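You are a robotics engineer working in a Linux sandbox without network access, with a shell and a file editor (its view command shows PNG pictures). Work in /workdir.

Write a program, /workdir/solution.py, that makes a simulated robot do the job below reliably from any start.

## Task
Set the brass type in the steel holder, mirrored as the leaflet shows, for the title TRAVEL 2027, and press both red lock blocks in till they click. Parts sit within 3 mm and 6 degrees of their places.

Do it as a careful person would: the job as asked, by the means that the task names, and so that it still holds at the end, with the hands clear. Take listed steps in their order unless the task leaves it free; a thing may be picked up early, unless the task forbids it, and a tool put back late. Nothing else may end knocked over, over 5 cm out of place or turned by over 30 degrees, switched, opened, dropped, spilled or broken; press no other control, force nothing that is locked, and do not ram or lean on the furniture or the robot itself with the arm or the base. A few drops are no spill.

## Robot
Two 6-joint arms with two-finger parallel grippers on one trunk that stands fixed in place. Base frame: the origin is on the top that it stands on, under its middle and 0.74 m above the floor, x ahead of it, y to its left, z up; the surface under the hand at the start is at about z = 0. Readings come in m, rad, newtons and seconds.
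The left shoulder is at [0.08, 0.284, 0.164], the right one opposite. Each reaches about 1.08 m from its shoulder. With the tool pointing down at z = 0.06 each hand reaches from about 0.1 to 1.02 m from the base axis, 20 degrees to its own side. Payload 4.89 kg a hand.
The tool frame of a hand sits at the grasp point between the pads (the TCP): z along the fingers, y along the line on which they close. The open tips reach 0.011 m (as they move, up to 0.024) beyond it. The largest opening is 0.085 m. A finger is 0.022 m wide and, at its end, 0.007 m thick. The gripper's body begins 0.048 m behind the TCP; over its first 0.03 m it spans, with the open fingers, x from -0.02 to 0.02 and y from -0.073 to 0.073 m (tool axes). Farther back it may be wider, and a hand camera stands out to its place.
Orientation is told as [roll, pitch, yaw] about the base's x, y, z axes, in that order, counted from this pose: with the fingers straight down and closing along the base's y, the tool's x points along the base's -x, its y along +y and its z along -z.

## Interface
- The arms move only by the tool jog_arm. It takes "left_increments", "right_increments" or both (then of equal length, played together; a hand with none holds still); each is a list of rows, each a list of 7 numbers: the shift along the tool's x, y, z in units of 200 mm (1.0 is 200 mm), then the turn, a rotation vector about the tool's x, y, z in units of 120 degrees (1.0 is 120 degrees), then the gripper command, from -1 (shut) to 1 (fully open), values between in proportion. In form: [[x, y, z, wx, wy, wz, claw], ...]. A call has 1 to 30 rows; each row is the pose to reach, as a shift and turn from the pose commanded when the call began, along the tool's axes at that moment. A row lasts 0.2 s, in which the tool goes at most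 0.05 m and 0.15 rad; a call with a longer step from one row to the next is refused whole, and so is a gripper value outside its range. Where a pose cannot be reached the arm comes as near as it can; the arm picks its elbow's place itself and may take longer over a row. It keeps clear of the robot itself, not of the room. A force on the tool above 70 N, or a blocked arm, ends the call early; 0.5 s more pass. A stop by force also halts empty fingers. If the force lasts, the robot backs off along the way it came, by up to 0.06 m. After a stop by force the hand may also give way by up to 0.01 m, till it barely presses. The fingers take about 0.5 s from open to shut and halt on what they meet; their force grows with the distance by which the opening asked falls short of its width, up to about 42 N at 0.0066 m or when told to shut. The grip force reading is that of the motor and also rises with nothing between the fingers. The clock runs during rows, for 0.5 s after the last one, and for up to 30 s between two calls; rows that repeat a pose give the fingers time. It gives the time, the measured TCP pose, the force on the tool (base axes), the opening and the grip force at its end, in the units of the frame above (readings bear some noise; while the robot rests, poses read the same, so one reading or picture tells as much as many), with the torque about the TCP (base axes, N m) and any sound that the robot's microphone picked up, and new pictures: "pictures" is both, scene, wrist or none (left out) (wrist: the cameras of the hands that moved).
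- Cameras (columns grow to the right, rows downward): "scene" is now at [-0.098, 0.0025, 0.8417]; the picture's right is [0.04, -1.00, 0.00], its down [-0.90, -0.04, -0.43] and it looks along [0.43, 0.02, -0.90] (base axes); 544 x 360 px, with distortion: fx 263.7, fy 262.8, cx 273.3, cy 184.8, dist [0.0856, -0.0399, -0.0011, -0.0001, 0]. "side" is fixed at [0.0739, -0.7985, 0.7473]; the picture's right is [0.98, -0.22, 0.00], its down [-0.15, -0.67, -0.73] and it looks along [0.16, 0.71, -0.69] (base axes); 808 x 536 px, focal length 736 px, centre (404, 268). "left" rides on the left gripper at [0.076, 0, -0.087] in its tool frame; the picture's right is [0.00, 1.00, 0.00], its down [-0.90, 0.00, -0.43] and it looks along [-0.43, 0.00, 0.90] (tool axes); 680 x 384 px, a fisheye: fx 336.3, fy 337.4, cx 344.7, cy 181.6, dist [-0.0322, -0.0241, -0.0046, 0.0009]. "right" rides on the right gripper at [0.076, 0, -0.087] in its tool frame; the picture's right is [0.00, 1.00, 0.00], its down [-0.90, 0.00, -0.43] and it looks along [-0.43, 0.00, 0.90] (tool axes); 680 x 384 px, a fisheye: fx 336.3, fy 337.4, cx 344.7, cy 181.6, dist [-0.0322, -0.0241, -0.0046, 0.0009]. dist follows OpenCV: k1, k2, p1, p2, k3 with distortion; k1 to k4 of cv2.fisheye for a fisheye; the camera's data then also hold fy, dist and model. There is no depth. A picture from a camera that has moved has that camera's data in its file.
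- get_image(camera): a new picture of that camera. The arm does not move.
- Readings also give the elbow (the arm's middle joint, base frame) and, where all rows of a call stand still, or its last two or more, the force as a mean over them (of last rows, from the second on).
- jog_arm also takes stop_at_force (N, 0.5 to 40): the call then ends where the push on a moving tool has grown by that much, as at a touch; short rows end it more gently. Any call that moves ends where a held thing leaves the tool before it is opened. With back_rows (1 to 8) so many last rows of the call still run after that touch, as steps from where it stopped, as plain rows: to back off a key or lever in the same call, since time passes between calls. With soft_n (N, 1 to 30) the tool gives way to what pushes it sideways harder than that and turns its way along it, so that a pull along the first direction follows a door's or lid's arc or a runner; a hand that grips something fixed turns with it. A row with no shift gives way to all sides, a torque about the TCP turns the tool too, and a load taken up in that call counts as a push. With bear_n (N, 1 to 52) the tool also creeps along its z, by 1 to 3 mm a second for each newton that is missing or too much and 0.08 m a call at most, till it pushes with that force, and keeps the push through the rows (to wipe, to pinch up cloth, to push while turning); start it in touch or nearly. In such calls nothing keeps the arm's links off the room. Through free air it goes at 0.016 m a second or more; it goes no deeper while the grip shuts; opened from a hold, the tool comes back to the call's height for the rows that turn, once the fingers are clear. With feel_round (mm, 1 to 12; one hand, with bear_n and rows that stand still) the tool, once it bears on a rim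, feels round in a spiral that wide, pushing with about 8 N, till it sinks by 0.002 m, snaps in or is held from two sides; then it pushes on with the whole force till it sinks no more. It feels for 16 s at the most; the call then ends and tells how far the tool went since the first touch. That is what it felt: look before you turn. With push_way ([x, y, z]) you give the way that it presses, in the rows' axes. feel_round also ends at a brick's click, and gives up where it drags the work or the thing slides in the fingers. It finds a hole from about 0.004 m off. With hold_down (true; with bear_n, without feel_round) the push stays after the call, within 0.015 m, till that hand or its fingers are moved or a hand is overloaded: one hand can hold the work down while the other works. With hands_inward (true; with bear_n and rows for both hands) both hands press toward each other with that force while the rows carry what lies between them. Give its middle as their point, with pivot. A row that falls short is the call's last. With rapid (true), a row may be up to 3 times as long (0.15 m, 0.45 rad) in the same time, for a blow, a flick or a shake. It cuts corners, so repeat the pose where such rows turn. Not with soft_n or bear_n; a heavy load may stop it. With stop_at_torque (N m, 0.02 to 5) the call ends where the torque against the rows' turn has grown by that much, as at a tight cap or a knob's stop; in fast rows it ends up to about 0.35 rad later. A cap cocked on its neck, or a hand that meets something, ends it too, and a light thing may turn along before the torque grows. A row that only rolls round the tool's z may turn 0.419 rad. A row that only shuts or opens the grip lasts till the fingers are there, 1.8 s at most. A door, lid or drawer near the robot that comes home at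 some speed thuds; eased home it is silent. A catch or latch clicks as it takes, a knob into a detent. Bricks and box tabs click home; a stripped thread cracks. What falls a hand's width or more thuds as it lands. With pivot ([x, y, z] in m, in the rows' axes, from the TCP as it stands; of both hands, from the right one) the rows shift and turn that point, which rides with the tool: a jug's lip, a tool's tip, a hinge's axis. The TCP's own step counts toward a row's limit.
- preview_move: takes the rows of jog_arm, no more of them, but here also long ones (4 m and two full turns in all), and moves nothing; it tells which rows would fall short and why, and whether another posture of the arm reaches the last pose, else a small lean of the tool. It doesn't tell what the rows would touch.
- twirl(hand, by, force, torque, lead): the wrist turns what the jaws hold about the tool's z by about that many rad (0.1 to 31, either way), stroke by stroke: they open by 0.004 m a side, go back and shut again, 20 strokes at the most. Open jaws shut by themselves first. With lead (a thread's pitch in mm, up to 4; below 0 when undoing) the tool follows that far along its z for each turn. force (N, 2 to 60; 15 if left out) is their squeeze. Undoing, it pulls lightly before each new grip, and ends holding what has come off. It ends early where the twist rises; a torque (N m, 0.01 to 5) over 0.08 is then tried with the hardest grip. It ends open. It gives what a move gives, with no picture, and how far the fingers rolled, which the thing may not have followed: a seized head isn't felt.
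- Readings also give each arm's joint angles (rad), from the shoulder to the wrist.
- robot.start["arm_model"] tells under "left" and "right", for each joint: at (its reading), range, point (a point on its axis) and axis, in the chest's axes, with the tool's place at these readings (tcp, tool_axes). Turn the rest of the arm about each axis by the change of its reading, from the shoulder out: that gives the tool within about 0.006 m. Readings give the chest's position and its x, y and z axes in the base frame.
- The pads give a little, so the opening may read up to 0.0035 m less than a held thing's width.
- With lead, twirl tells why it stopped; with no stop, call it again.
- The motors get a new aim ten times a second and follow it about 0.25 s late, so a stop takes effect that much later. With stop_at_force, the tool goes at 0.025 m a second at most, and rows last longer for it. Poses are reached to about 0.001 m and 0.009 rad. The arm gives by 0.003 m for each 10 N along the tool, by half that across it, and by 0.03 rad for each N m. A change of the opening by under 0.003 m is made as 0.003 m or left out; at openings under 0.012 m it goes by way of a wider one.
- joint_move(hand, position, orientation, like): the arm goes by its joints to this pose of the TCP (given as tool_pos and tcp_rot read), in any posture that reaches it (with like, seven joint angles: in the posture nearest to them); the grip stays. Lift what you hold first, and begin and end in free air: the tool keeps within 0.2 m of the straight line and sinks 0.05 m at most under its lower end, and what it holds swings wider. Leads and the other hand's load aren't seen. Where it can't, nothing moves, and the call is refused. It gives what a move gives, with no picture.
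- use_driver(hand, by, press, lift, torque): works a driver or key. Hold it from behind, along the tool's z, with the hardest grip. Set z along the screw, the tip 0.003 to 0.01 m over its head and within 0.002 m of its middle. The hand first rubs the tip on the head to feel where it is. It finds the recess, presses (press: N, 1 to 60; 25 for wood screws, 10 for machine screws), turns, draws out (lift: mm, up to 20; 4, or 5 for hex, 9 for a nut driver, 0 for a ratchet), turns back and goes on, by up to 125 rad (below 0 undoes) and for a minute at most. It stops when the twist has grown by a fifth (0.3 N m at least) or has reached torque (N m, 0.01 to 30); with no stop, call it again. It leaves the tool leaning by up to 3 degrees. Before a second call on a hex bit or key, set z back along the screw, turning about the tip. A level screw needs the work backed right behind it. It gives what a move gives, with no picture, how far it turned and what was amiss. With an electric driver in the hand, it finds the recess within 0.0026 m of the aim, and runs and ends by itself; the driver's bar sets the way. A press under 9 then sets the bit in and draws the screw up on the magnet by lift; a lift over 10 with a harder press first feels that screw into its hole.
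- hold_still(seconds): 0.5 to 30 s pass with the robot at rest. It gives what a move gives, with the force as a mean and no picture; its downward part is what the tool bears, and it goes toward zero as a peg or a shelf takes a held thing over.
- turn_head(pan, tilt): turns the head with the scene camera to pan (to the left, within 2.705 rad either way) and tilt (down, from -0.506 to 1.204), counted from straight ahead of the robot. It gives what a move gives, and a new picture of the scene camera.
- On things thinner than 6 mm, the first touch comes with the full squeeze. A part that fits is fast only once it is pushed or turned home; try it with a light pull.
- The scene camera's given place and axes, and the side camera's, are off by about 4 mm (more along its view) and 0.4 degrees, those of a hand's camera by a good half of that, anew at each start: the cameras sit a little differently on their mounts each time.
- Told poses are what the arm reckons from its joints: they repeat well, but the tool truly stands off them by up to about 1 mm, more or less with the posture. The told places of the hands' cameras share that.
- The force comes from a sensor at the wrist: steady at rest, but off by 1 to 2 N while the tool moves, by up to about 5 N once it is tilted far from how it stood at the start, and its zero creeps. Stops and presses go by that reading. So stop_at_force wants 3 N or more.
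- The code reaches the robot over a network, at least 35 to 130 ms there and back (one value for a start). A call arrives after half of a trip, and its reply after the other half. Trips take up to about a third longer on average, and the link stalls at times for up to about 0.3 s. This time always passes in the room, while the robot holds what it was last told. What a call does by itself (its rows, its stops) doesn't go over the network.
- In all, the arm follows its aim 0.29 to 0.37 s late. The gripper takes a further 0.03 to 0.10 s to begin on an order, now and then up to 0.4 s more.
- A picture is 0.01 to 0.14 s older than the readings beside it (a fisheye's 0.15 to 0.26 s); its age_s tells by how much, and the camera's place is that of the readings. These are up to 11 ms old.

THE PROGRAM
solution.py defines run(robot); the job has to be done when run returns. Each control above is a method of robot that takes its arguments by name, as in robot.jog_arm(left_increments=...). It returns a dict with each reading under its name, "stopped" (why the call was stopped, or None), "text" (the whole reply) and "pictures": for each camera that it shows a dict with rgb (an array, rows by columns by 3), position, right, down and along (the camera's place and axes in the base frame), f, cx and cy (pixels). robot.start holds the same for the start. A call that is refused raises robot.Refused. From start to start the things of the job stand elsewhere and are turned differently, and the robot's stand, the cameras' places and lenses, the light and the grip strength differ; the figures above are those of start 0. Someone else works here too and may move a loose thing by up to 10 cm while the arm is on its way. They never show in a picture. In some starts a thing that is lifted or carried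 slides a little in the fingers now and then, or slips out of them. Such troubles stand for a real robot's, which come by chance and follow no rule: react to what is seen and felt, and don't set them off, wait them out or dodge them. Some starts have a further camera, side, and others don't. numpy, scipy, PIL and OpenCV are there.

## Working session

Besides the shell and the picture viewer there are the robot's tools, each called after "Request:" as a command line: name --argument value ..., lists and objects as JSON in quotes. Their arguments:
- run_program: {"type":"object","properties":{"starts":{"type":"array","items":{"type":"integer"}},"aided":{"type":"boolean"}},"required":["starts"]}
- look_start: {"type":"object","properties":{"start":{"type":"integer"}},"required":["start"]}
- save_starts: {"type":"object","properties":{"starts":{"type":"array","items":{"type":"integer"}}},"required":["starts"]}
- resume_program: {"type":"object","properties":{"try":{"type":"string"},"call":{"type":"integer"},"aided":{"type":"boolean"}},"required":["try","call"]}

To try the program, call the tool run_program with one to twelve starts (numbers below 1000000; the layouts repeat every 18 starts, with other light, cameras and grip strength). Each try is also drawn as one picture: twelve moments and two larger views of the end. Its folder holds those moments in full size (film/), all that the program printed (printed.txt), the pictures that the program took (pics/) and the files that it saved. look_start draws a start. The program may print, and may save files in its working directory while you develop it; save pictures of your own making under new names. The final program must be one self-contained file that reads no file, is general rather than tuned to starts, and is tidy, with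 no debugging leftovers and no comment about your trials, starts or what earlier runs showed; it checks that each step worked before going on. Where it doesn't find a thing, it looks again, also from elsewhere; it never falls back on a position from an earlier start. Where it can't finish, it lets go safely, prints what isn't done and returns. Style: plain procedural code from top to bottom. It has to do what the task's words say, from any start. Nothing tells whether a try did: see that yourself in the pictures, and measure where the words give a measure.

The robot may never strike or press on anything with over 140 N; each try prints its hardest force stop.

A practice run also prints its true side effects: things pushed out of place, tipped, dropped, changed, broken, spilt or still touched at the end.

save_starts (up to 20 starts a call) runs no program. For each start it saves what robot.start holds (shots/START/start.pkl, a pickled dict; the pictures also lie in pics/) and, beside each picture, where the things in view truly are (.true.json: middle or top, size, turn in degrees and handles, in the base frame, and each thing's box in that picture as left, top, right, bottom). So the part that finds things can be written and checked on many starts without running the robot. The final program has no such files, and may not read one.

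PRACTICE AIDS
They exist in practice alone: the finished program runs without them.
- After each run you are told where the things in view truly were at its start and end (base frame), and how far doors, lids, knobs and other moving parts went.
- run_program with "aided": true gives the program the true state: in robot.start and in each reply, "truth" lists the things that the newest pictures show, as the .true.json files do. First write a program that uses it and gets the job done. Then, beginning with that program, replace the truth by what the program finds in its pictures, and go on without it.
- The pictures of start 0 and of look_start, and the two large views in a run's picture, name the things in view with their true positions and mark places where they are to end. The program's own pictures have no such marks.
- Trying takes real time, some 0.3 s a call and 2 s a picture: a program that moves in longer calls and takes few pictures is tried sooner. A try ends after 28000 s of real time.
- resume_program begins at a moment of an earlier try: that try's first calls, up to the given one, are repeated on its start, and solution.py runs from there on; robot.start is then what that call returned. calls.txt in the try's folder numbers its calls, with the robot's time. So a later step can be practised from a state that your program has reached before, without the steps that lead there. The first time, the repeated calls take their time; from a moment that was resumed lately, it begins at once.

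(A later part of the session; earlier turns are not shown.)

```bash
cd /workdir && wc -l src/*.py && cat src/a_head.py && cat dev/build.sh && cat dev/ed.py
```

```text
  142 src/a_head.py
  463 src/b_vision.py
  232 src/c_motion.py
  592 src/d_task.py
 1429 total
"""Set TRAVEL 2027 mirrored in the steel holder and press both red lock blocks home."""
from types import SimpleNamespace

import cv2
import numpy as np
from scipy.cluster.vq import kmeans
from scipy.optimize import minimize
from scipy.spatial.transform import Rotation

MM = 0.001
DEG = np.pi / 180
UP = np.array([0.0, 0.0, 1.0])
SIDE = {"left": 1, "right": -1}

# The rows as the leaflet sets them, each from the plain end of its channel to the red mark.
# The holder's x runs along the channels away from the red marks, its y toward the handle.
ROWS = [(22 * MM, ["T", "R", "A", "V", "E", "L", "lock"]),
        (-22 * MM, ["diamond", "2", "0", "2", "7", "diamond", "lock"])]
RIM_Z, FLOOR_Z, CHANNEL_END = 28 * MM, 18 * MM, 66 * MM
RESTING_HEIGHTS = (0.0, 8 * MM, 12 * MM, FLOOR_Z, RIM_Z)    # table, pocket, tray, channel, rim
LEAFLET_X = 0.3    # the leaflet leans back from about here

# A part's x runs along the row, its y toward the head of the glyph, its z out of the face.
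TYPE_SIZE = np.array([18, 25, 23]) * MM
LOCK_SIZE = np.array([22, 25, 26]) * MM
KNOB_WIDTH = 16 * MM

# Outlines of the mirrored glyphs as x, y pairs in tenths of a millimetre; a second list is a hole.
GLYPHS = {
    "T": [[-75, 105, 75, 105, 75, 69, 19, 69, 19, -105, -19, -105, -19, 69, -75, 69]],
    "R": [[72, 105, -20, 105, -40, 98, -57, 84, -68, 57, -67, 22, -55, -3, -35, -20, -75, -105,
           -36, -105, -1, -26, 37, -26, 37, -105, 72, -105],
          [37, 70, -10, 70, -30, 60, -35, 35, -30, 18, -17, 9, 37, 9]],
    "A": [[-19, 105, 19, 105, 75, -105, 42, -105, 28, -52, -28, -52, -42, -105, -75, -105],
          [0, 64, 22, -18, -22, -18]],
    "V": [[-74, 105, -40, 105, 0, -60, 40, 105, 74, 105, 18, -105, -18, -105]],
    "E": [[-59, 105, 65, 105, 65, -105, -65, -105, -65, -70, 30, -70, 30, -16, -53, -16, -53, 19,
           30, 19, 30, 70, -59, 70]],
    "L": [[28, 105, 65, 105, 65, -105, -65, -105, -65, -68, 28, -68]],
    "2": [[-23, 104, -46, 95, -64, 78, -71, 62, -71, 28, -50, -2, 2, -46, 22, -69, -75, -69,
           -75, -105, 75, -105, 75, -74, 62, -54, 36, -26, -12, 14, -28, 36, -25, 59, -15, 69,
           13, 68, 30, 44, 70, 46, 62, 74, 44, 93, 16, 105]],
    "0": [[0, 105, -38, 96, -59, 75, -71, 43, -75, 0, -71, -43, -59, -75, -38, -96, 0, -105,
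           38, -96, 59, -75, 71, -43, 75, 0, 71, 43, 59, 75, 38, 96],
          [0, 72, 20, 63, 29, 38, 29, -38, 20, -63, 0, -72, -20, -63, -29, -38, -29, 38, -20, 63]],
    "7": [[-75, 105, 75, 105, 75, 68, -30, 68, 2, 20, 30, -36, 40, -74, 41, -105, -2, -105,
           -6, -64, -16, -30, -32, 4, -75, 70]],
    "diamond": [[0, 76, 75, 0, 0, -76, -75, 0]],
}
SAME_BOTH_WAYS = ("0", "diamond", "lock")

# The robot, its last readings and what the program has learnt so far; filled in by begin().
state = SimpleNamespace()


class Hitch(Exception):
    """A step did not go as planned."""


# ---------------------------------------------------------------- geometry

def wrap(angle):
    return (angle + np.pi) % (2 * np.pi) - np.pi


def about_z(angle):
    c, s = np.cos(angle), np.sin(angle)
    return np.array([[c, -s, 0], [s, c, 0], [0, 0, 1.0]])


def about(vector):
    return Rotation.from_rotvec(vector).as_matrix()


def heading(vector):
    return np.arctan2(vector[1], vector[0])


def apart(a, b):
    """Distance of two points seen from above."""
    return np.hypot(a[0] - b[0], a[1] - b[1])


def grid(width, height, step):
    """Points of a level rectangle around the origin, laid out like a picture."""
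    x, y = (np.arange(round(s / step)) - (round(s / step) - 1) / 2 for s in (width, height))
    x, y = np.meshgrid(x * step, -y * step)
    return np.stack([x, y, 0 * x], -1)


def settle(residuals, start, steps, rounds=8):
    """Least squares by Gauss-Newton, with difference steps large enough for sampled pictures."""
    x, steps = np.array(start, float), np.array(steps)
    for _ in range(rounds):
        slopes = np.array([residuals(x + d) - residuals(x - d) for d in np.diag(steps)]).T / 2
        move = np.linalg.lstsq(slopes, -residuals(x), rcond=None)[0]
        x += steps * move / max(1, abs(move).max() / 8)
        if abs(move).max() < 0.05:
            break
    return x


def new_part(kind, centre, axes, score=0.0):
    """A type, a lock block, or (kind "brass") a type whose glyph has not been read."""
    return SimpleNamespace(kind=kind, centre=np.array(centre, float), axes=axes, score=score,
                           sure=True, offered=False)


def size_of(part):
    return LOCK_SIZE if part.kind == "lock" else TYPE_SIZE


def half_height(part):
    return abs(part.axes[2]) @ size_of(part) / 2


def foot_of(part):
    return part.centre[2] - half_height(part)


def is_upright(part):
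    return part.axes[2, 2] > 0.995


def nudged(part, change):
    """The part shifted by change[:3], turned about the vertical by change[3] and tipped by the rest."""
    turn = about_z(change[3]) if len(change) == 4 else about(np.roll(change[3:], -1))
    return new_part(part.kind, part.centre + change[:3], turn @ part.axes, part.score)


def slant(part):
    """The angle by which the part is tipped off its lowest face."""
    return np.arccos(min(1, abs(part.axes[2]).max()))


def levelled(part):
    """The part tipped back onto its lowest face."""
    top = part.axes[:, abs(part.axes[2]).argmax()]
    tip = np.cross(top * np.sign(top[2]), UP) / np.sinc(slant(part) / np.pi)
    return nudged(part, np.r_[0, 0, 0, 0, tip[:2]])


#!/bin/bash
cd /workdir; cat src/[a-z]_*.py > solution.py
[ -n "$1" ] && cat dev/tail.py >> solution.py
[ "$1" = inject ] && cat dev/inject.py >> solution.py
python3 -c "import solution"; rm -rf __pycache__; wc -l solution.py
def sub(f,a,b,n=1):
    s=open(f).read(); assert s.count(a)>=1,(f,a); 
    if n==1: assert s.count(a)==1,(f,a,s.count(a))
    open(f,'w').write(s.replace(a,b))
A,B,C,D=['/workdir/src/'+n for n in ('a_head.py','b_vision.py','c_motion.py','d_task.py')]
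```

```bash
cd /workdir && cat src/c_motion.py
```

```text
# ---------------------------------------------------------------- moving the working arm
# Only one arm works at a time; the other waits behind the robot. A pose is the TCP's x, y, z,
# the tool's yaw (counted on past a full turn, as the wrist must turn) and its lean as a level
# rotation vector. At yaw 0 the camera is on the side toward -x.

FINGERS_DOWN = np.diag([-1.0, 1.0, -1.0])
CAMERA_IN_TOOL = np.array([75.7, 0, -87]) * MM
FINGER_TIP = 24 * MM
FULLY_OPEN = 85 * MM
LANE_X, CARRY_Z = 0.22, 0.097
BESIDE_BASE = 0.13


def begin(robot):
    vars(state).update(robot=robot, readings=dict(robot.start), hand="left", held=None, sounds=[],
                       aim={}, opening={}, mount={}, holder={}, loose=[], placed=[], surveys=0,
                       surveyed=None, spots=list(SET_DOWN_SPOTS), failed_grasps=[], setbacks=[])
    for hand in SIDE:
        state.hand = hand
        joints = reading("joint angles")
        state.aim[hand] = measured_pose(SIDE[hand] * (joints[6] - joints[0]))
        state.opening[hand] = FULLY_OPEN
        state.mount[hand] = np.zeros(6)


def reading(name):
    return np.array(state.readings[f"{state.hand}_{name}"])


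def aim():
    return state.aim[state.hand].copy()


def other_hand():
    return "left" if state.hand == "right" else "right"


def arm_base(hand):
    return np.array([0.06, 0.42 * SIDE[hand], 0])


def tool_pose(position, yaw, lean=0.0):
    """A pose that leans about the fingers' closing line; above 0 the camera comes on top."""
    return np.r_[position, yaw, lean * about_z(yaw)[:2, 1]]


def shifted(pose, shift):
    return pose + np.r_[shift, 0, 0, 0]


def attitude(pose):
    return about([pose[4], pose[5], 0]) @ about_z(pose[3]) @ FINGERS_DOWN


def measured_pose(near_yaw=None):
    near_yaw = aim()[3] if near_yaw is None else near_yaw
    turn = Rotation.from_euler("xyz", reading("tcp_rot")).as_matrix()
    lean = np.cross(UP, turn[:, 2])
    lean /= np.sinc(np.arccos(min(turn[2, 2], 1)) / np.pi)
    yaw = near_yaw + wrap(heading((about(-lean) @ turn)[:, 0]) - near_yaw)
    return np.r_[reading("tool_pos"), yaw, lean[:2]]


def wrist_of(pose):
    return pose[:3] - 0.242 * attitude(pose)[:, 2]


def middle_yaw(pose):
    """The yaw at which the wrist stands in the middle of its range near this pose."""
    reach = wrist_of(pose) - arm_base(state.hand)
    return heading(reach) + SIDE[state.hand] * np.arcsin(min(1, 0.134 / np.hypot(*reach[:2])))


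def route(goal):
    """Stops on the way to a goal. Long moves and turns are made in the free lane over the trays."""
    start, goal = aim(), goal.copy()
    goal[3] = middle_yaw(goal) + wrap(goal[3] - middle_yaw(goal))
    if np.linalg.norm(goal[3:] - start[3:]) < 0.3 and apart(start, goal) < 0.1:
        return [goal]
    side, stops = SIDE[state.hand], []
    for end in (start, goal):
        above = np.r_[end[:2], max(end[2], CARRY_Z), end[3:]]
        lane = tool_pose([LANE_X, side * np.clip(side * end[1], -0.27, 0.16), above[2]], 0)
        lane[3] = np.clip(end[3], middle_yaw(lane) - 2.9, middle_yaw(lane) + 2.9)
        stops += [lane, above, goal] if stops else [above, lane]
    return stops


def path_through(stops, step=0.04, turn=0.14, start=None):
    path = [aim() if start is None else start]
    for stop in stops:
        change = stop - path[-1]
        count = max(np.linalg.norm(change[:3]) / step, np.linalg.norm(change[3:]) / turn)
        path += list(np.linspace(path[-1], stop, int(np.ceil(count - 1e-6)) + 1)[1:])
    return path[1:] or path


def increments(path):
    """The path as rows for jog_arm, with turns counted on past half a turn."""
    start, axes = aim(), attitude(aim())
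    rows, last = [], np.array([0, 0, 0, 1.0])
    for pose in path:
        quaternion = Rotation.from_matrix(axes.T @ attitude(pose)).as_quat()
        last = quaternion if quaternion @ last >= 0 else -quaternion
        sine = np.linalg.norm(last[:3]) + 1e-12
        turn = last[:3] / sine * 2 * np.arctan2(sine, last[3])
        rows.append(np.r_[(pose - start)[:3] @ axes / 0.2, turn / (120 * DEG),
                          2 * state.opening[state.hand] / FULLY_OPEN - 1].tolist())
    return {state.hand + "_increments": rows}


def can_reach(goal, spare=8 * MM):
    """Whether the arm can take the route to the goal, with room to spare all round on its way down."""
    *lead, above = route(shifted(goal, UP * max(0, CARRY_Z - goal[2])))
    path = path_through(lead, 0.3, 1.2)
    path += path_through([above], start=path[-1])
    drop = above[2] - goal[2]
    path += [shifted(above, about_z(90 * DEG * i) @ [spare, 0, -min(drop, 6 * MM * i)])
             for i in range(int(drop / (6 * MM)) + 4)]
    try:
        return "every row is in reach" in state.robot.preview_move(**increments(path[-30:]))["text"]
    except state.robot.Refused:
        return False


def jog(path, **options):
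    """Play up to 20 poses, keep the readings and notice a part that has left the fingers."""
    start = aim()
    try:
        reply = state.robot.jog_arm(**increments(path), **options)
    except state.robot.Refused as refusal:
        raise Hitch(f"a move was refused ({refusal})")
    state.readings.update(reply)
    state.sounds += [line for line in reply["text"].splitlines() if line.startswith("heard:")]
    state.aim[state.hand] = path[-1]
    if "bear_n" in options:
        state.aim[state.hand] = measured_pose()
    elif reply["stopped"]:
        way = np.concatenate([np.linspace(a, b, 100) for a, b in zip([start] + path, path)])
        joints = reading("joint angles")
        now = measured_pose(SIDE[state.hand] * (joints[6] - joints[0]))
        misses = np.linalg.norm((way - now) * [1, 1, 1, 0.05, 0.05, 0.05], axis=1)
        state.aim[state.hand] = way[misses.argmin()] if misses.min() < 1.5 * MM else now
    if state.held and reading("width") < KNOB_WIDTH - 5 * MM:
        state.held = None
        raise Hitch("a part slipped out of the fingers")
    if reply["stopped"] and not {"stop_at_force", "bear_n"} & set(options):
        raise Hitch(f"the arm was stopped ({reply['stopped']})")


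def move(stops, picture=False):
    """Go through free air and come to rest; if asked, give the hand camera's view from there."""
    goal = stops[-1]
    for way in (stops, [goal]):
        path = path_through(way) + [goal] * 2
        while len(path) > 20:
            jog(path[:18])
            path = path[18:]
        jog(path, **({"pictures": "wrist"} if picture else {}))
        state.aim[state.hand] = measured_pose()
        if np.linalg.norm((aim() - goal)[:3]) < 2.5 * MM:
            return hand_view() if picture else None
    raise Hitch("a pose was out of reach")


def hand_view():
    """The newest picture, placed by the tool's pose so that what is seen and reached agree."""
    place = aim()[:3] + attitude(aim()) @ CAMERA_IN_TOOL
    picture = dict(state.readings["pictures"][state.hand], position=place)
    return make_view(picture, state.hand, reading("width"))


def look_from(pose):
    return move(route(pose), picture=True)


def touch(goal, force=4, step=5 * MM):
    """Go straight toward a pose until something is met; give the way that was left."""
    jog(path_through([goal], max(step, np.linalg.norm((goal - aim())[:3]) / 19)), stop_at_force=force)
    return np.linalg.norm((goal - aim())[:3])


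def rise_to(z):
    if aim()[2] < z - 2 * MM:
        move([shifted(aim(), UP * (z - aim()[2]))])


def set_fingers(opening):
    state.opening[state.hand] = opening
    jog([aim()])


def on_arc(pan):
    """The pose high above the table that the arm has when its first joint points this way."""
    return tool_pose(arm_base(state.hand) + about_z(pan) @ [0.35, -SIDE[state.hand] * 0.134, 0.5], pan)


def lane_entry():
    side = SIDE[state.hand]
    return tool_pose([LANE_X, side * 0.08, 0.16], -side * 0.7)


def swing(pan):
    """Stops that raise the arm and swing it, high above everything, to this turn of its first joint."""
    stops = route(lane_entry()) if aim()[2] < 0.2 else [shifted(aim(), UP * max(0, 0.4 - aim()[2]))]
    start = middle_yaw(stops[-1])
    return stops + [on_arc(turn) for turn in np.linspace(start, pan, int(abs(pan - start) / 0.105) + 2)]


def park():
    move(swing(SIDE[state.hand] * 2.88))


def unpark():
    move(swing(lane_entry()[3]) + [lane_entry()])


def change_hands():
    park()
    state.hand = other_hand()
    unpark()


def within_reach(hand, wrist):
    return 0.25 < apart(wrist, arm_base(hand)) < 0.91


def suits(hand, point):
    """Whether a hand can work at this point. Close by an arm's base only that arm can, by leaning outward."""
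    beside = [side for side in SIDE if apart(point, arm_base(side)) < BESIDE_BASE]
    return hand in beside if beside else within_reach(hand, point)
```

```bash
cd /workdir && sed -n 1,420p src/d_task.py
```

```text
# ---------------------------------------------------------------- looking for things

# Where the tool stands for each of four views, as its lead over the point looked at and its height.
WIDE_STANCES = [(0.033, CARRY_Z), (0.017, 0.15)] * 2
CLOSE_STANCES = [(-0.01, CARRY_Z)] * 4
HAND_CORNERS = np.array([[100, 0, -87], [0, 73, -48], [0, -73, -48], [0, 40, 20], [0, -40, 20],
                         [50, 0, -290], [-50, 0, -290], [0, 50, -290], [0, -50, -290]]) * MM


def slots():
    """Kind and centre, in the holder's frame, of each place in the order of the leaflet."""
    return [SimpleNamespace(kind=kind, centre=np.array(
                [-CHANNEL_END + 12 * MM, y, FLOOR_Z + LOCK_SIZE[2] / 2] if kind == "lock" else
                [CHANNEL_END - (i + 0.5) * TYPE_SIZE[0], y, FLOOR_Z + TYPE_SIZE[2] / 2]))
            for y, kinds in ROWS for i, kind in enumerate(kinds)]


def holder_now():
    """The holder as the working hand measured it; the arms differ by a millimetre or so."""
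    return state.holder.get(state.hand, state.holder.get(other_hand()))


def part_in(slot, holder):
    return new_part(slot.kind, on_holder(holder, slot.centre), about_z(holder[2]))


def placed_parts():
    return [part_in(slot, holder_now()) for slot in state.placed]


def hand_room(pose):
    """How far the hand, its camera and the wrist stay from the leaflet, the mast's clamp and the other arm."""
    x, y, z = (pose[:3] + HAND_CORNERS @ attitude(pose).T).T
    leaflet = LEAFLET_X + 0.5 * z - x + np.maximum(0, abs(y) - 0.33)
    clamp = np.max([x - 0.07, abs(y) - 0.028, z - 0.2], axis=0)
    other_arm = np.maximum(apart([x, y], arm_base(other_hand())) - 0.09, z - 0.25)
    return np.min([leaflet, clamp, other_arm])


def lane_views(variant):
    """Views along the lane, from the holder out over the far tray; variants look from elsewhere."""
    way = -SIDE[state.hand]
    x, z, yaw = [(LANE_X, 0.135, 90), (0.13, 0.135, 90), (0.25, 0.17, -40), (0.23, 0.17, 170)][variant % 4]
    poses = [tool_pose([x, way * y, z], way * yaw * DEG) for y in np.arange(-0.14, 0.43, 0.08)]
    return [look_from(pose) for pose in poses if can_reach(pose)]


def inward(point):
    """The level direction from a point toward the open middle of the table."""
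    return about_z(heading(np.array([0.2, np.clip(point[1], -0.2, 0.2)]) - point[:2]))[:, 0]


def views_around(point, stances):
    """Views of a point from four sides; where there is no room, from nearer the table's middle."""
    middle = middle_yaw(tool_pose([point[0], point[1], 0.1], 0))
    turns = np.array([2.3, 0.8, -0.8, -2.3]) * (1 if aim()[3] > middle else -1)
    views = []
    for yaw, (lead, z) in zip(middle + turns, stances):
        stance = tool_pose(about_z(yaw) @ [lead, 0, z] + [point[0], point[1], 0], yaw)
        for retreat in (0, 0.03, 0.06, 0.09):
            pose = shifted(stance, (inward(point) + UP / 2) * retreat)
            if hand_room(pose) > 0.02 and can_reach(pose):
                views.append(look_from(pose))
                break
    return views


def locate_holder(views):
    """Find the holder and measure it; a hand's first measurement also calibrates its camera."""
    for variant in range(5):
        holder = find_holder(views)
        views = [] if holder is None else views_around(holder, WIDE_STANCES)
        for start in (holder, find_holder(views)) if views else ():
            if start is None:
                continue
            mount = state.mount[state.hand]
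            covers = [part_in(slot, start) for slot in state.placed]
            fit = fit_holder(views, start, [6, 4, 3, 2, 1.2, 1], covers, len(views) > 2 and not mount.any())
            if fit.share > 0.55:
                other = state.holder.get(other_hand(), fit.holder)
                if apart(other, fit.holder) > 3 * MM or abs(wrap(other[2] - fit.holder[2])) > 1.5 * DEG:
                    del state.holder[other_hand()]
                state.holder[state.hand] = fit.holder
                return
            state.mount[state.hand] = mount
        if find_holder(views) is None:
            views = lane_views(variant)
    raise Hitch("the holder was not found")


def holder_in(view, cover):
    """The holder as a close view shows it, if that is where it was measured; else None."""
    fit = fit_holder([view], holder_now(), [3, 2, 1.2], placed_parts() + [cover])
    return fit.holder if fit.share > 0.35 else None


def on_its_support(part):
    """The part at the height of the surface it stands on; not sure, if that is none of the known ones."""
    drop = min(np.array(RESTING_HEIGHTS) - foot_of(part), key=abs)
    part.sure = abs(drop) < 2 * MM and slant(part) < DEG
    return nudged(part, [0, 0, drop, 0]) if part.sure else part


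def take_stock(views, middle=None):
    """Note anew the loose parts in these views, or those near a middle, and the holder if it has moved."""
    holder = find_holder(views)
    if state.hand not in state.holder or holder is not None and apart(holder, holder_now()) > 5 * MM:
        locate_holder(views)
    placed = placed_parts()
    kept = [part for part in state.loose if len(views_of(views, part.centre, 38 * DEG)) < 2
            or middle is not None and apart(part.centre, middle) > 30 * MM]
    types = read_types(views) if middle is None else read_types(views, middle, 0.1)
    blocks = find_blocks(views, types + placed + (kept if middle is not None else []), holder_now(), middle)
    seen = [on_its_support(part) for part in types + blocks if not any(overlap(part, p) for p in placed)]
    for part in seen:
        part.sure &= part.kind in GLYPHS and len(views_of(views, part.centre, 43 * DEG)) > 1
    state.loose = first_of([part for part in seen if part.sure] + kept + seen)


def survey():
    """Look over the working hand's part of the table."""
    state.opening[state.hand] = FULLY_OPEN
    state.surveys += 1
    take_stock(lane_views((state.surveys - 1) // 2))
    state.surveyed = state.hand


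def examine(part):
    """Look at a part closely from all sides; give it as it is then seen."""
    state.opening[state.hand] = 0.06
    views = views_around(part.centre, CLOSE_STANCES)
    forget(part)
    take_stock(views, part.centre + UP * half_height(part))
    found = min(state.loose, key=lambda other: apart(other.centre, part.centre), default=None)
    if found is None or apart(found.centre, part.centre) > 25 * MM:
        raise Hitch(f"the {part.kind} is not where it was seen")
    found.sure = True
    return found


def forget(part):
    state.loose = [other for other in state.loose if other is not part]


def refit(view, part):
    """The part as one close view shows it at its known height, or None if it is not there."""
    if part.kind in GLYPHS:
        starts = [nudged(part, np.r_[shift, 0]) for shift in grid(7.5 * MM, 7.5 * MM, 2.5 * MM).reshape(-1, 3)]
        differs = glyph_comparison(view, part)
        fit = fit_glyph([view], min(starts, key=lambda start: np.sum(differs(start) ** 2)), 3000)
        return fit if fit.score > 0.75 else None
    fit = fit_outline([view], part, (6, 3, 1.5), 500)
    return fit if fit.score > 0.28 else None


def shows_in_place(view, part):
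    """Whether the view shows the part just where it should be."""
    seen = refit(view, part)
    return seen is not None and apart(seen.centre, part.centre) < 2.5 * MM and (
        part.kind == "lock" or abs(heading((seen.axes @ part.axes.T)[:, 0])) < 5 * DEG)


# ---------------------------------------------------------------- taking and putting down

HOVER = 50 * MM
ABOVE_ALL = 47 * MM
PAD_SHIFT = 3 * MM
KNOB_RISE = 11 * MM
FINGER_POINTS = np.array([[x, y, FINGER_TIP / MM - up] for x in (-12, -6, 0, 6, 12)
                          for y in (1, 4.5, 8, 11.5) for up in (0, 10, 20, 30)]) * MM
SET_DOWN_SPOTS = [np.array([x, side * y, 0]) for y in (0.145, 0.19, 0.12) for x in (0.07, 0.04) for side in (1, -1)]


def grasp_pose(part, yaw, lean=0.0, shift=0.0):
    """The pose whose finger tips reach to the middle of a type or of a lock's base, shifted ahead."""
    ahead = about_z(yaw)[:, 0]
    base = -6.5 * MM * part.axes[:, 2] if part.kind == "lock" else 1.5 * MM * UP
    tips = part.centre + ahead * (base @ ahead + shift) + UP * min(base[2], 1.5 * MM)
    pose = tool_pose(tips, yaw, lean)
    return shifted(pose, -FINGER_TIP * attitude(pose)[:, 2])


def tips_height(pose):
    return pose[2] + FINGER_TIP * attitude(pose)[2, 2]


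def width_across(part, yaw):
    return abs(about_z(yaw)[:, 1] @ part.axes) @ size_of(part)


def crowding(part, grasp):
    """How much of the fingers would meet the holder or other parts, or has failed in this grasp before."""
    finger = FINGER_POINTS + [0, width_across(part, grasp[3]) / 2, 0]
    points = grasp[:3] + np.vstack([finger, finger * [1, -1, 1]]) @ attitude(grasp).T
    x, y, z = in_holder(holder_now(), points).T
    body, handle = (abs(x) < 79 * MM) & (abs(y) < 48 * MM), (abs(x) < 11 * MM) & (abs(y - 70 * MM) < 30 * MM)
    met = (body | handle) & (z < RIM_Z - 4 * MM)
    for other in state.loose + placed_parts():
        if not overlap(other, part) and apart(other.centre, part.centre) < 0.06:
            met |= (abs((points - other.centre) @ other.axes) < size_of(other) / 2).all(1)
    return met.sum() + 6 * sum(apart(failed, grasp) < 12 * MM and abs(np.sin(failed[3] - grasp[3])) < 0.3
                               for failed in state.failed_grasps)


def carried(pose):
    """The held part as it is with the tool at this pose."""
    part, axes = state.held, attitude(pose)
    return new_part(part.kind, pose[:3] + axes @ part.centre, axes @ part.axes)


def shut_on(part, width):
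    set_fingers(0)
    if not KNOB_WIDTH - 2.2 * MM < reading("width") < width + 2.2 * MM:
        raise Hitch(f"the fingers did not close on the {part.kind} as they should")


def pick(part, yaw, lean=0.0, shift=0.0):
    """Look at the part once more from just above, take it and lift it.

    From straight above a lock is held by its round knob, once a grip on its base has squared it up."""
    width = width_across(part, yaw)
    state.opening[state.hand] = width + (7 * MM if part.kind in GLYPHS else 10 * MM)
    seen = refit(look_from(shifted(grasp_pose(part, yaw, lean, shift), UP * HOVER)), part)
    forget(part)
    if seen is None:
        raise Hitch(f"the {part.kind} is not where it was seen")
    yaw = aim()[3] + wrap(yaw - aim()[3]) + heading((seen.axes @ part.axes.T)[:, 0])
    grasp = grasp_pose(seen, yaw, lean, shift)
    state.failed_grasps.append(grasp)
    move([shifted(grasp, UP * max(22 * MM, ABOVE_ALL - tips_height(grasp)))])
    short = touch(grasp)
    if short > 7 * MM or tips_height(aim()) > seen.centre[2] + half_height(seen) - 4.5 * MM:
        raise Hitch(f"the fingers met something beside the {part.kind}")
    if short > 0.5 * MM:
        jog([shifted(aim(), UP * 0.7 * MM)])
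    shut_on(part, max(width, TYPE_SIZE[1]))
    if part.kind == "lock" and is_upright(part) and not lean:
        set_fingers(width + 5 * MM)
        move([shifted(grasp, UP * KNOB_RISE)])
        shut_on(part, KNOB_WIDTH)
    state.failed_grasps.pop()
    pose = measured_pose()
    centre = (seen.centre - pose[:3]) @ attitude(pose) * [1, 0, 1]
    state.held = new_part(part.kind, centre, attitude(grasp).T @ seen.axes)
    rise_to(max(CARRY_Z, aim()[2] + 30 * MM))


def let_go(room=7 * MM):
    state.held = None
    set_fingers(min(reading("width") + room, FULLY_OPEN))


def free_spots():
    """Places behind the trays with nothing near, those on the hand's side of the table first."""
    def is_free(spot):
        x, y, _ = in_holder(holder_now(), spot)
        return (not (abs(x) < 0.115 and -0.085 < y < 0.13)
                and all(apart(spot, part.centre) > 55 * MM for part in state.loose))
    return sorted(filter(is_free, state.spots), key=lambda spot: spot[1] * aim()[1] < 0)


def set_down(yaws, lean):
    """Put the held part on a free spot, with the tool at the first of the yaws that it can reach."""
    for spot, yaw in [(spot, yaw) for spot in free_spots() for yaw in yaws]:
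        pose = tool_pose([0, 0, 0], yaw, lean)
        pose = shifted(pose, spot - carried(pose).centre + UP * half_height(carried(pose)))
        if can_reach(pose):
            stops = route(shifted(pose, UP * HOVER))
            move(stops + [shifted(stops[-1], -UP * (HOVER - 32 * MM))])
            if touch(shifted(stops[-1], -UP * (HOVER + 8 * MM)), step=4 * MM) > 18 * MM:
                state.spots = [other for other in state.spots if apart(other, spot) > 40 * MM]
                raise Hitch("the spot to put a part down is taken")
            part = levelled(carried(measured_pose()))
            part.centre[2], part.sure = half_height(part), False
            let_go(12 * MM)
            state.loose.append(part)
            return rise_to(CARRY_Z)
    raise Hitch("no free spot to put a part down is in reach")


def is_set_down(part):
    return any(apart(part.centre, spot) < 25 * MM for spot in SET_DOWN_SPOTS) and foot_of(part) < 4 * MM


def open_directions():
    """Directions in which the hand has room to lean at the set-down spots, the best first."""
    return SIDE[state.hand] * np.array([25, 5, 45, -20]) * DEG


def setbacks(part):
    """How often the part could not be taken where it is."""
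    return sum(apart(part.centre, place) < 25 * MM for place in state.failed_grasps + state.setbacks)


def hand_over(part):
    """Leave the part to the other hand."""
    part.offered = True
    state.setbacks.append(part.centre)
    change_hands()


def move_aside(part):
    """Take a part in the best way that can be reached and put it where there is room all round.

    Close by its own base an arm has to lean outward. Poor grasps are tried only after setbacks."""
    def drawbacks(yaw, lean, shift):
        skew = np.arccos(min(1, abs(about_z(yaw)[:, 1] @ part.axes).max()))
        pose = grasp_pose(part, yaw, lean, shift)
        return (4 * crowding(part, pose) + 25 * skew + 10 * abs(lean) + 0.6 * abs(shift) / MM
                + 0.5 * max(0, 0.02 - hand_room(pose)) / MM)
    level_axis = part.axes[:, abs(part.axes[2]).argmin()]
    grasps = [min((drawbacks(yaw, lean, shift), yaw, lean, shift) for shift in np.arange(-8, 9, 4) * MM)
              for yaw in heading(level_axis) + np.arange(0, 360, 10) * DEG
              for lean in np.array([0, 12, -12, 24, -24, 36, 44, 52]) * DEG
              if within_reach(state.hand, wrist_of(grasp_pose(part, yaw, lean)))]
    for cost, yaw, lean, shift in sorted(grasps):
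        if cost < 16 * 1.7 ** setbacks(part) and can_reach(grasp_pose(part, yaw, lean, shift)):
            pick(part, yaw, lean, shift)
            axes = levelled(part).axes
            front = axes[:, 2] if abs(axes[2, 2]) < 0.5 else axes[:, 0]
            turns = [direction + half for half in (0, np.pi) for direction in open_directions()]
            return set_down([yaw + turn - heading(front) for turn in turns] + turns, lean)
    hand_over(part)


def turn_up(part):
    """Bring a lying, tilted or unread part one step nearer to standing face up."""
    if is_set_down(part) and slant(part) < DEG and not is_upright(part):
        face_down = part.axes[2, 2] < -0.5
        yaws = heading(part.axes[:, 0]) + np.array([0, np.pi]) if face_down else [heading(part.axes[:, 2])]
        for yaw in yaws:
            grasp = grasp_pose(part, yaw, 50 * DEG)
            if np.cos(yaw - open_directions()[0]) > 0.6 and crowding(part, grasp) < 8 and can_reach(grasp):
                pick(part, yaw, 50 * DEG)
                return set_down(open_directions() + np.pi, -30 * DEG)
    move_aside(part)


# ---------------------------------------------------------------- setting the holder

DROP_GAP = 4 * MM


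def pose_for(slot, holder):
    """The tool pose that puts the held part into the channel, a small gap short of its slot."""
    pose = tool_pose([0, 0, 0], holder[2] - heading(carried(tool_pose([0, 0, 0], 0)).axes[:, 0]))
    return shifted(pose, on_holder(holder, slot.centre - [DROP_GAP, 0, 0]) - carried(pose).centre)


def take_for(part, slot):
    """Pick the part up so that it can go straight into the slot; False if there is no such way."""
    ways = [part] + [nudged(part, [0, 0, 0, np.pi])] * (part.kind in SAME_BOTH_WAYS)
    short_of_slot = nudged(part_in(slot, holder_now()), np.r_[-DROP_GAP * about_z(holder_now()[2])[:, 0], 0])
    plans = []
    for way, half in [(way, half) for way in ways for half in (0, np.pi)]:
        yaw, shift = heading(way.axes[:, 0]) + half, -PAD_SHIFT * np.cos(half)
        take, put = grasp_pose(way, yaw, 0, shift), grasp_pose(short_of_slot, holder_now()[2] + half, 0, shift)
        room = min(hand_room(take), hand_room(put), 0.04)
        twist = max(abs(wrap(pose[3] - middle_yaw(pose))) for pose in (take, put))
        if crowding(way, take) < 2 and twist < 2.97:
            plans.append((twist - 100 * room, way, yaw, shift, take, put))
    for _, way, yaw, shift, take, put in sorted(plans, key=lambda plan: plan[0]):
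        if can_reach(take) and can_reach(put):
            part.axes = way.axes
            pick(part, yaw, 0, shift)
            return True
    return False


def look_at_slot(slot):
    """Hold the part over its slot, check its seat in the fingers and measure the holder."""
    for located in (False, True):
        above = pose_for(slot, holder_now())
        above[2] = CARRY_Z
        view = look_from(above)
        if not shows_in_place(view, carried(aim())):
            raise Hitch(f"the {slot.kind} has shifted in the fingers")
        holder = holder_in(view, carried(aim()))
        if holder is not None or located:
            return holder_now() if holder is None else holder
        locate_holder([view])


def lower_into_channel(floor):
    """Lower the tool to about this height; what lands on the rim feels for the channel."""
    touch(shifted(aim(), UP * (floor - 1.5 * MM - aim()[2])))
    for _ in range(2):
        if floor + 5 * MM < aim()[2] < floor + 14 * MM:
            jog([aim()], bear_n=8, feel_round=3)
    if aim()[2] > floor + 5 * MM:
        raise Hitch("it did not go into the channel")


def slide_up(goal, along):
    """Slide the held part along the row until it meets its neighbour, which is at about the goal."""
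    for force in (4, 9):
        left = (goal - aim())[:3] @ along
        if left > 0.8 * MM:
            touch(shifted(aim(), along * (left + 2 * MM)), force, 1.5 * MM)
    if (goal - aim())[:3] @ along > 3 * MM:
        raise Hitch("something is in the way in the channel")


def insert(slot):
    """Put the held part into its channel, close up to its neighbour."""
    holder = look_at_slot(slot)
    along = about_z(holder[2])[:, 0]
    seat = pose_for(slot, holder)
    seat[3] = aim()[3] + wrap(seat[3] - aim()[3])
    move([shifted(seat, UP * 27 * MM)])
    state.sounds.clear()
    if slot.kind == "lock":
        # The lock has a millimetre to spare on each side, so it feels for the row above the rim.
        short = touch(shifted(seat, UP * 13 * MM))
        if short > 5 * MM:
            raise Hitch("something is in the way over the channel")
        if short > 0.5 * MM:
            jog([shifted(aim(), UP * 2 * MM)])
        slide_up(shifted(seat, along * (DROP_GAP + 1.5 * MM)), along)
        jog([shifted(aim(), -along * 0.9 * MM)])
```

```bash
cd /workdir && sed -n 420,600p src/d_task.py; cat dev/tail.py; cat dev/inject.py
```

```text
        jog([shifted(aim(), -along * 0.9 * MM)])
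        lower_into_channel(seat[2])
    else:
        lower_into_channel(seat[2])
        jog([shifted(aim(), UP * 0.8 * MM)])
        slide_up(shifted(seat, along * DROP_GAP), along)
    let_go()
    if slot.kind == "lock":
        press_lock(slot)
    else:
        check_seat(slot, holder)
    state.placed.append(slot)


def check_seat(slot, holder):
    """Rise from a type that was let go, and see that it stands in its place."""
    view = move([np.r_[aim()[:2], CARRY_Z - 10 * MM, aim()[3:]]], picture=True)
    if holder_in(view, part_in(slot, holder)) is None:
        locate_holder([view])
        holder = holder_now()
    if not shows_in_place(view, part_in(slot, holder)):
        raise Hitch("it does not sit in its place")


def clicked():
    return any("snap" in sound or "click" in sound for sound in state.sounds)


def press_lock(slot):
    """Press the lock's knob with the shut fingers, harder and harder until it clicks."""
    knob = part_in(slot, holder_now()).centre + UP * (LOCK_SIZE[2] / 2 + FINGER_TIP)
    poses = [tool_pose(knob - about_z(holder_now()[2])[:, 0] * 2 * MM, holder_now()[2] + half) for half in (0, np.pi)]
    home = min(poses, key=lambda pose: abs(wrap(pose[3] - aim()[3])) + 10 * (hand_room(pose) < 0.01))
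    state.setbacks.append(knob)
    rise_to(home[2] + 14 * MM)
    set_fingers(0)
    move(route(shifted(home, UP * 14 * MM)))
    touch(shifted(aim(), -UP * 18 * MM), step=2 * MM)
    if not -2 * MM < aim()[2] - home[2] < 8 * MM:
        raise Hitch("it does not sit in the channel")
    for force in (15, 30, 42, 52):
        if not clicked():
            jog([aim()] * 6, bear_n=force)
    if not clicked():
        raise Hitch("it did not click")


def get_clear():
    """Get clear of everything, with an empty hand; an arm that is hemmed in rises on a slant."""
    if aim()[2] > 0.25:
        unpark()
    if not state.held and state.opening[state.hand] == 0:
        let_go(10 * MM)
    if aim()[2] < CARRY_Z - 2 * MM:
        top = shifted(aim(), UP * (CARRY_Z - aim()[2]))
        move([top if can_reach(top) else shifted(top, inward(top) * 15 * MM)])
    if state.held:
        lean = aim()[4:] @ about_z(aim()[3])[:2, 1]
        set_down([direction + half for half in (0, np.pi) for direction in open_directions()], lean)


def is_on_holder(part):
    x, y, _ = in_holder(holder_now(), part.centre)
    return abs(x) < 88 * MM and abs(y) < 57 * MM and part.centre[2] > 20 * MM


def sits_in(part, slot):
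    """Whether a part is in this slot already. A lock stands a little proud until it is pressed."""
    wanted = part_in(slot, holder_now())
    if part.kind != slot.kind or apart(part.centre, wanted.centre) > 2.5 * MM:
        return False
    if slot.kind == "lock":
        return part.centre[2] < wanted.centre[2] + 6.5 * MM and part.axes[2, 2] > 0.96 and setbacks(part) < 2
    turn = heading((part.axes @ wanted.axes.T)[:, 0])
    return (part.centre[2] < wanted.centre[2] + 3.5 * MM
            and (abs(np.sin(turn)) if slot.kind in SAME_BOTH_WAYS else abs(turn)) < 5 * DEG)


def next_step(slot):
    """Do the next thing that brings a part into this slot."""
    def effort(part):
        return (not is_set_down(part), not suits(state.hand, part.centre), not part.sure, -part.score)
    parts = [part for part in state.loose if setbacks(part) < 7]
    in_the_way = [part for part in parts if is_on_holder(part)]
    ready = [part for part in parts if part.kind == slot.kind and is_upright(part)]
    lying = [part for part in parts if part.kind == ("lock" if slot.kind == "lock" else "brass")]
    part = min(in_the_way or ready or lying, key=effort, default=None)
    if state.hand not in state.holder or part is None and state.surveyed != state.hand:
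        survey()
    elif part is None or suits(other_hand(), part.centre) and not suits(state.hand, part.centre) and not part.offered:
        change_hands()
    elif not part.sure:
        examine(part)
    elif sits_in(part, slot):
        if slot.kind == "lock":
            press_lock(slot)
        forget(part)
        state.placed.append(slot)
    elif part.kind == "brass" or not is_upright(part):
        turn_up(part)
    elif part.kind == slot.kind and take_for(part, slot):
        insert(slot)
    elif is_set_down(part) and not part.offered:
        hand_over(part)
    else:
        move_aside(part)


def fill(slot):
    """Take steps until the slot is filled; after a hitch, look round the place where it happened."""
    count, hitches, scene = len(state.placed), 0, None
    state.surveys, state.failed_grasps, state.setbacks = 0, [], []
    for _ in range(80):
        if len(state.placed) > count or hitches > 12 or state.surveys > 10:
            break
        try:
            get_clear()
            if scene is not None:
                state.opening[state.hand] = FULLY_OPEN
                take_stock(views_around(scene, WIDE_STANCES))
            scene = None
            next_step(slot)
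        except Hitch as hitch:
            print(f"Hitch with the {slot.kind}: {hitch}.")
            hitches += 1
            scene = aim()[:3] if aim()[2] < 0.25 and scene is None else None
            state.surveyed = None
    return len(state.placed) > count


def proof_read():
    """Look over the holder once more, and tell of any part that does not show in its place."""
    state.opening[state.hand] = FULLY_OPEN
    views = views_around(holder_now(), WIDE_STANCES)
    for part in placed_parts():
        if not any(shows_in_place(view, part) for view in views_of(views, part.centre)):
            print(f"Not sure: the {part.kind} does not show in its place.")


def release():
    """Get the hand empty and clear; a part for which there is no spot is put down where the hand is."""
    try:
        get_clear()
    except Hitch:
        if state.held:
            touch(shifted(aim(), -UP * aim()[2]))
            let_go()
        rise_to(CARRY_Z)


def attempt(action):
    for _ in range(3):
        try:
            return action()
        except Hitch as hitch:
            print(f"Hitch: {hitch}.")


def run(robot):
    begin(robot)
    state.hand = "left"
    attempt(park)
    state.hand = "right"
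    attempt(unpark)
    for slot in slots():
        if not fill(slot):
            break
    attempt(release)
    if state.placed:
        attempt(proof_read)
    attempt(park)
    for slot in slots()[len(state.placed):]:
        print(f"Not done: the {slot.kind} is not set.")


# ================= development only =================
import pickle as _pk, time as _tm
_log=[]
_print=print; _trace=None
def print(*a,**k):
    global _trace
    _trace=_trace or open('trace.txt','w'); _print(*a,file=_trace,flush=True)
    if str(a[0]).startswith(('Hitch','Not ','real')) or 'DROP' in str(a[0]): _print('%.0f'%state.readings['clock'],*a)
np.set_printoptions(suppress=True)
def _f(x):
    if isinstance(x,SimpleNamespace):
        if hasattr(x,'axes'): return '%s%s y%.1f up%s s%.2f'%(x.kind,(x.centre*1000).round(1),np.degrees(heading(x.axes[:,0] if abs(x.axes[2,2])>.5 else x.axes[:,2])),x.axes[2].round(1),x.score)+('' if x.sure else '?')
        if hasattr(x,'share'): return 'H%s %.2f n%d sh%.2f'%((x.holder[:2]*1000).round(1),np.degrees(x.holder[2]),x.count,x.share)
        if hasattr(x,'kind'): return 'slot:'+x.kind
        return 'view'
    if isinstance(x,np.ndarray): return str((x[:3]*1000).round(1))
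    if isinstance(x,(list,tuple)): return '['+', '.join(_f(i) for i in x)+']' if x and not hasattr(x[0],'picture') else '%d views'%len(x)
    if isinstance(x,float): return '%.4f'%x
    return str(x)[:80]
def _wrap(name,before=True,after=False):
    fn=globals()[name]
    def w(*a,**k):
        if before: print('%6.1f %s %s(%s)'%(state.readings['clock'],state.hand[0],name,', '.join(_f(x) for x in a)),flush=True)
        r=fn(*a,**k)
        if after: print('%6.1f %s   %s(%s) -> %s'%(state.readings['clock'],state.hand[0],name,'' if before else ', '.join(_f(x) for x in a),_f(r)),flush=True)
        return r
    globals()[name]=w
for n in ['survey','locate_holder','pick','set_down','move_aside','turn_up','insert','change_hands','press_lock','hand_over']: _wrap(n)
for n in ['refit','touch','examine']: _wrap(n,False,True)
_ts=take_stock
def take_stock(v,m=None):
    old=list(state.loose); _ts(v,m); print('%6.1f   stock %d views'%(state.readings['clock'],len(v)),_f([p for p in state.loose if not any(p is o or np.linalg.norm(p.centre-o.centre)<.003 and p.kind==o.kind for o in old)]),'gone',[o.kind for o in old if not any(overlap(p,o) for p in state.loose)])
_fh=fit_holder
def fit_holder(v,h,r,*a,**k):
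    o=_fh(v,h,r,*a,**k)
    if r[0]!=4: print('         fit_holder',len(v),_f(o),'d',((o.holder-h)*1000).round(1),(state.mount[state.hand]*1000).round(1) if len(v)>1 else '')
    return o
_mv=make_view
def make_view(p,h,o):
    _log.append(dict(pic={**p,'rgb':cv2.imencode('.png',p['rgb'])[1]},hand=h,opening=o,clock=state.readings['clock'],mount=state.mount[h],truth=state.readings.get('truth'),pose=aim(),held=state.held))
    return _mv(p,h,o)
_calls=[]
_jog=jog
def jog(path,**o):
    try: r=_jog(path,**o)
    finally:
        R=state.readings
        _calls.append((R['clock'],state.hand,path[-1],reading('tool_pos'),reading('tcp_rot'),reading('width'),reading('wrist_force'),o,R['stopped'],R['text'][-600:] if R['stopped'] else '',R.get('truth') if 'pictures' in o else None))
        if 'bear_n' in o or 'heard' in R['text'] or (R['stopped'] and 'changed by as much' not in R['stopped']):
            print('%6.1f     jog'%R['clock'],o,(reading('tool_pos')*1000).round(1),'w',reading('width'),str(R['stopped'])[:150],[l for l in R['text'].splitlines() if l.startswith('heard')])
    return r
_run=run
def run(robot):
    t0=_tm.time()
    try: _run(robot)
    finally:
        print('real',_tm.time()-t0); _pk.dump(_log,open('views.pkl','wb')); _pk.dump(_calls,open('jogs.pkl','wb'))

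# ============ fault injection ============
import random as _rnd
_jog2=jog; _inj=dict(n=0,rng=None,plan=None)
_pick2=pick
def pick(*a,**k):
    if _inj['rng'] is None: _inj['rng']=_rnd.Random(int(abs(state.robot.start['left_tool_pos'][0])*1e4)+int(state.robot.start['pictures']['left']['rgb'].sum()%1000))
    r=_inj['rng']
    _inj['plan']=r.choice([r.randrange(0,3),r.randrange(3,25),r.randrange(3,25)]) if r.random()<(0.6 if a[0].kind=='lock' else 0.3) and _inj['n']<6 else None
    return _pick2(*a,**k)
def jog(path,**o):
    if state.held and _inj['plan'] is not None and not set(o)&{'stop_at_force','bear_n'}:
        k=_inj['plan']
        if k<len(path):
            _inj['plan']=None; _inj['n']+=1
            path=path[:k+2]; rows=increments(path)
            for r in rows[state.hand+'_increments'][k:]: r[6]=-0.1
            state.readings.update(state.robot.jog_arm(**rows)); state.aim[state.hand]=path[-1]
            print('%6.1f ***** DROP'%state.readings['clock'],state.held.kind,_f(path[-1]))
            move([shifted(aim(),UP*.012)]) if False else None
            held,state.held=state.held,None; state.opening[state.hand]=.038; move([shifted(aim(),UP*.012)]); state.held=held
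            state.opening[state.hand]=0
            return _jog2([aim()])
        _inj['plan']-=len(path)
    return _jog2(path,**o)
```

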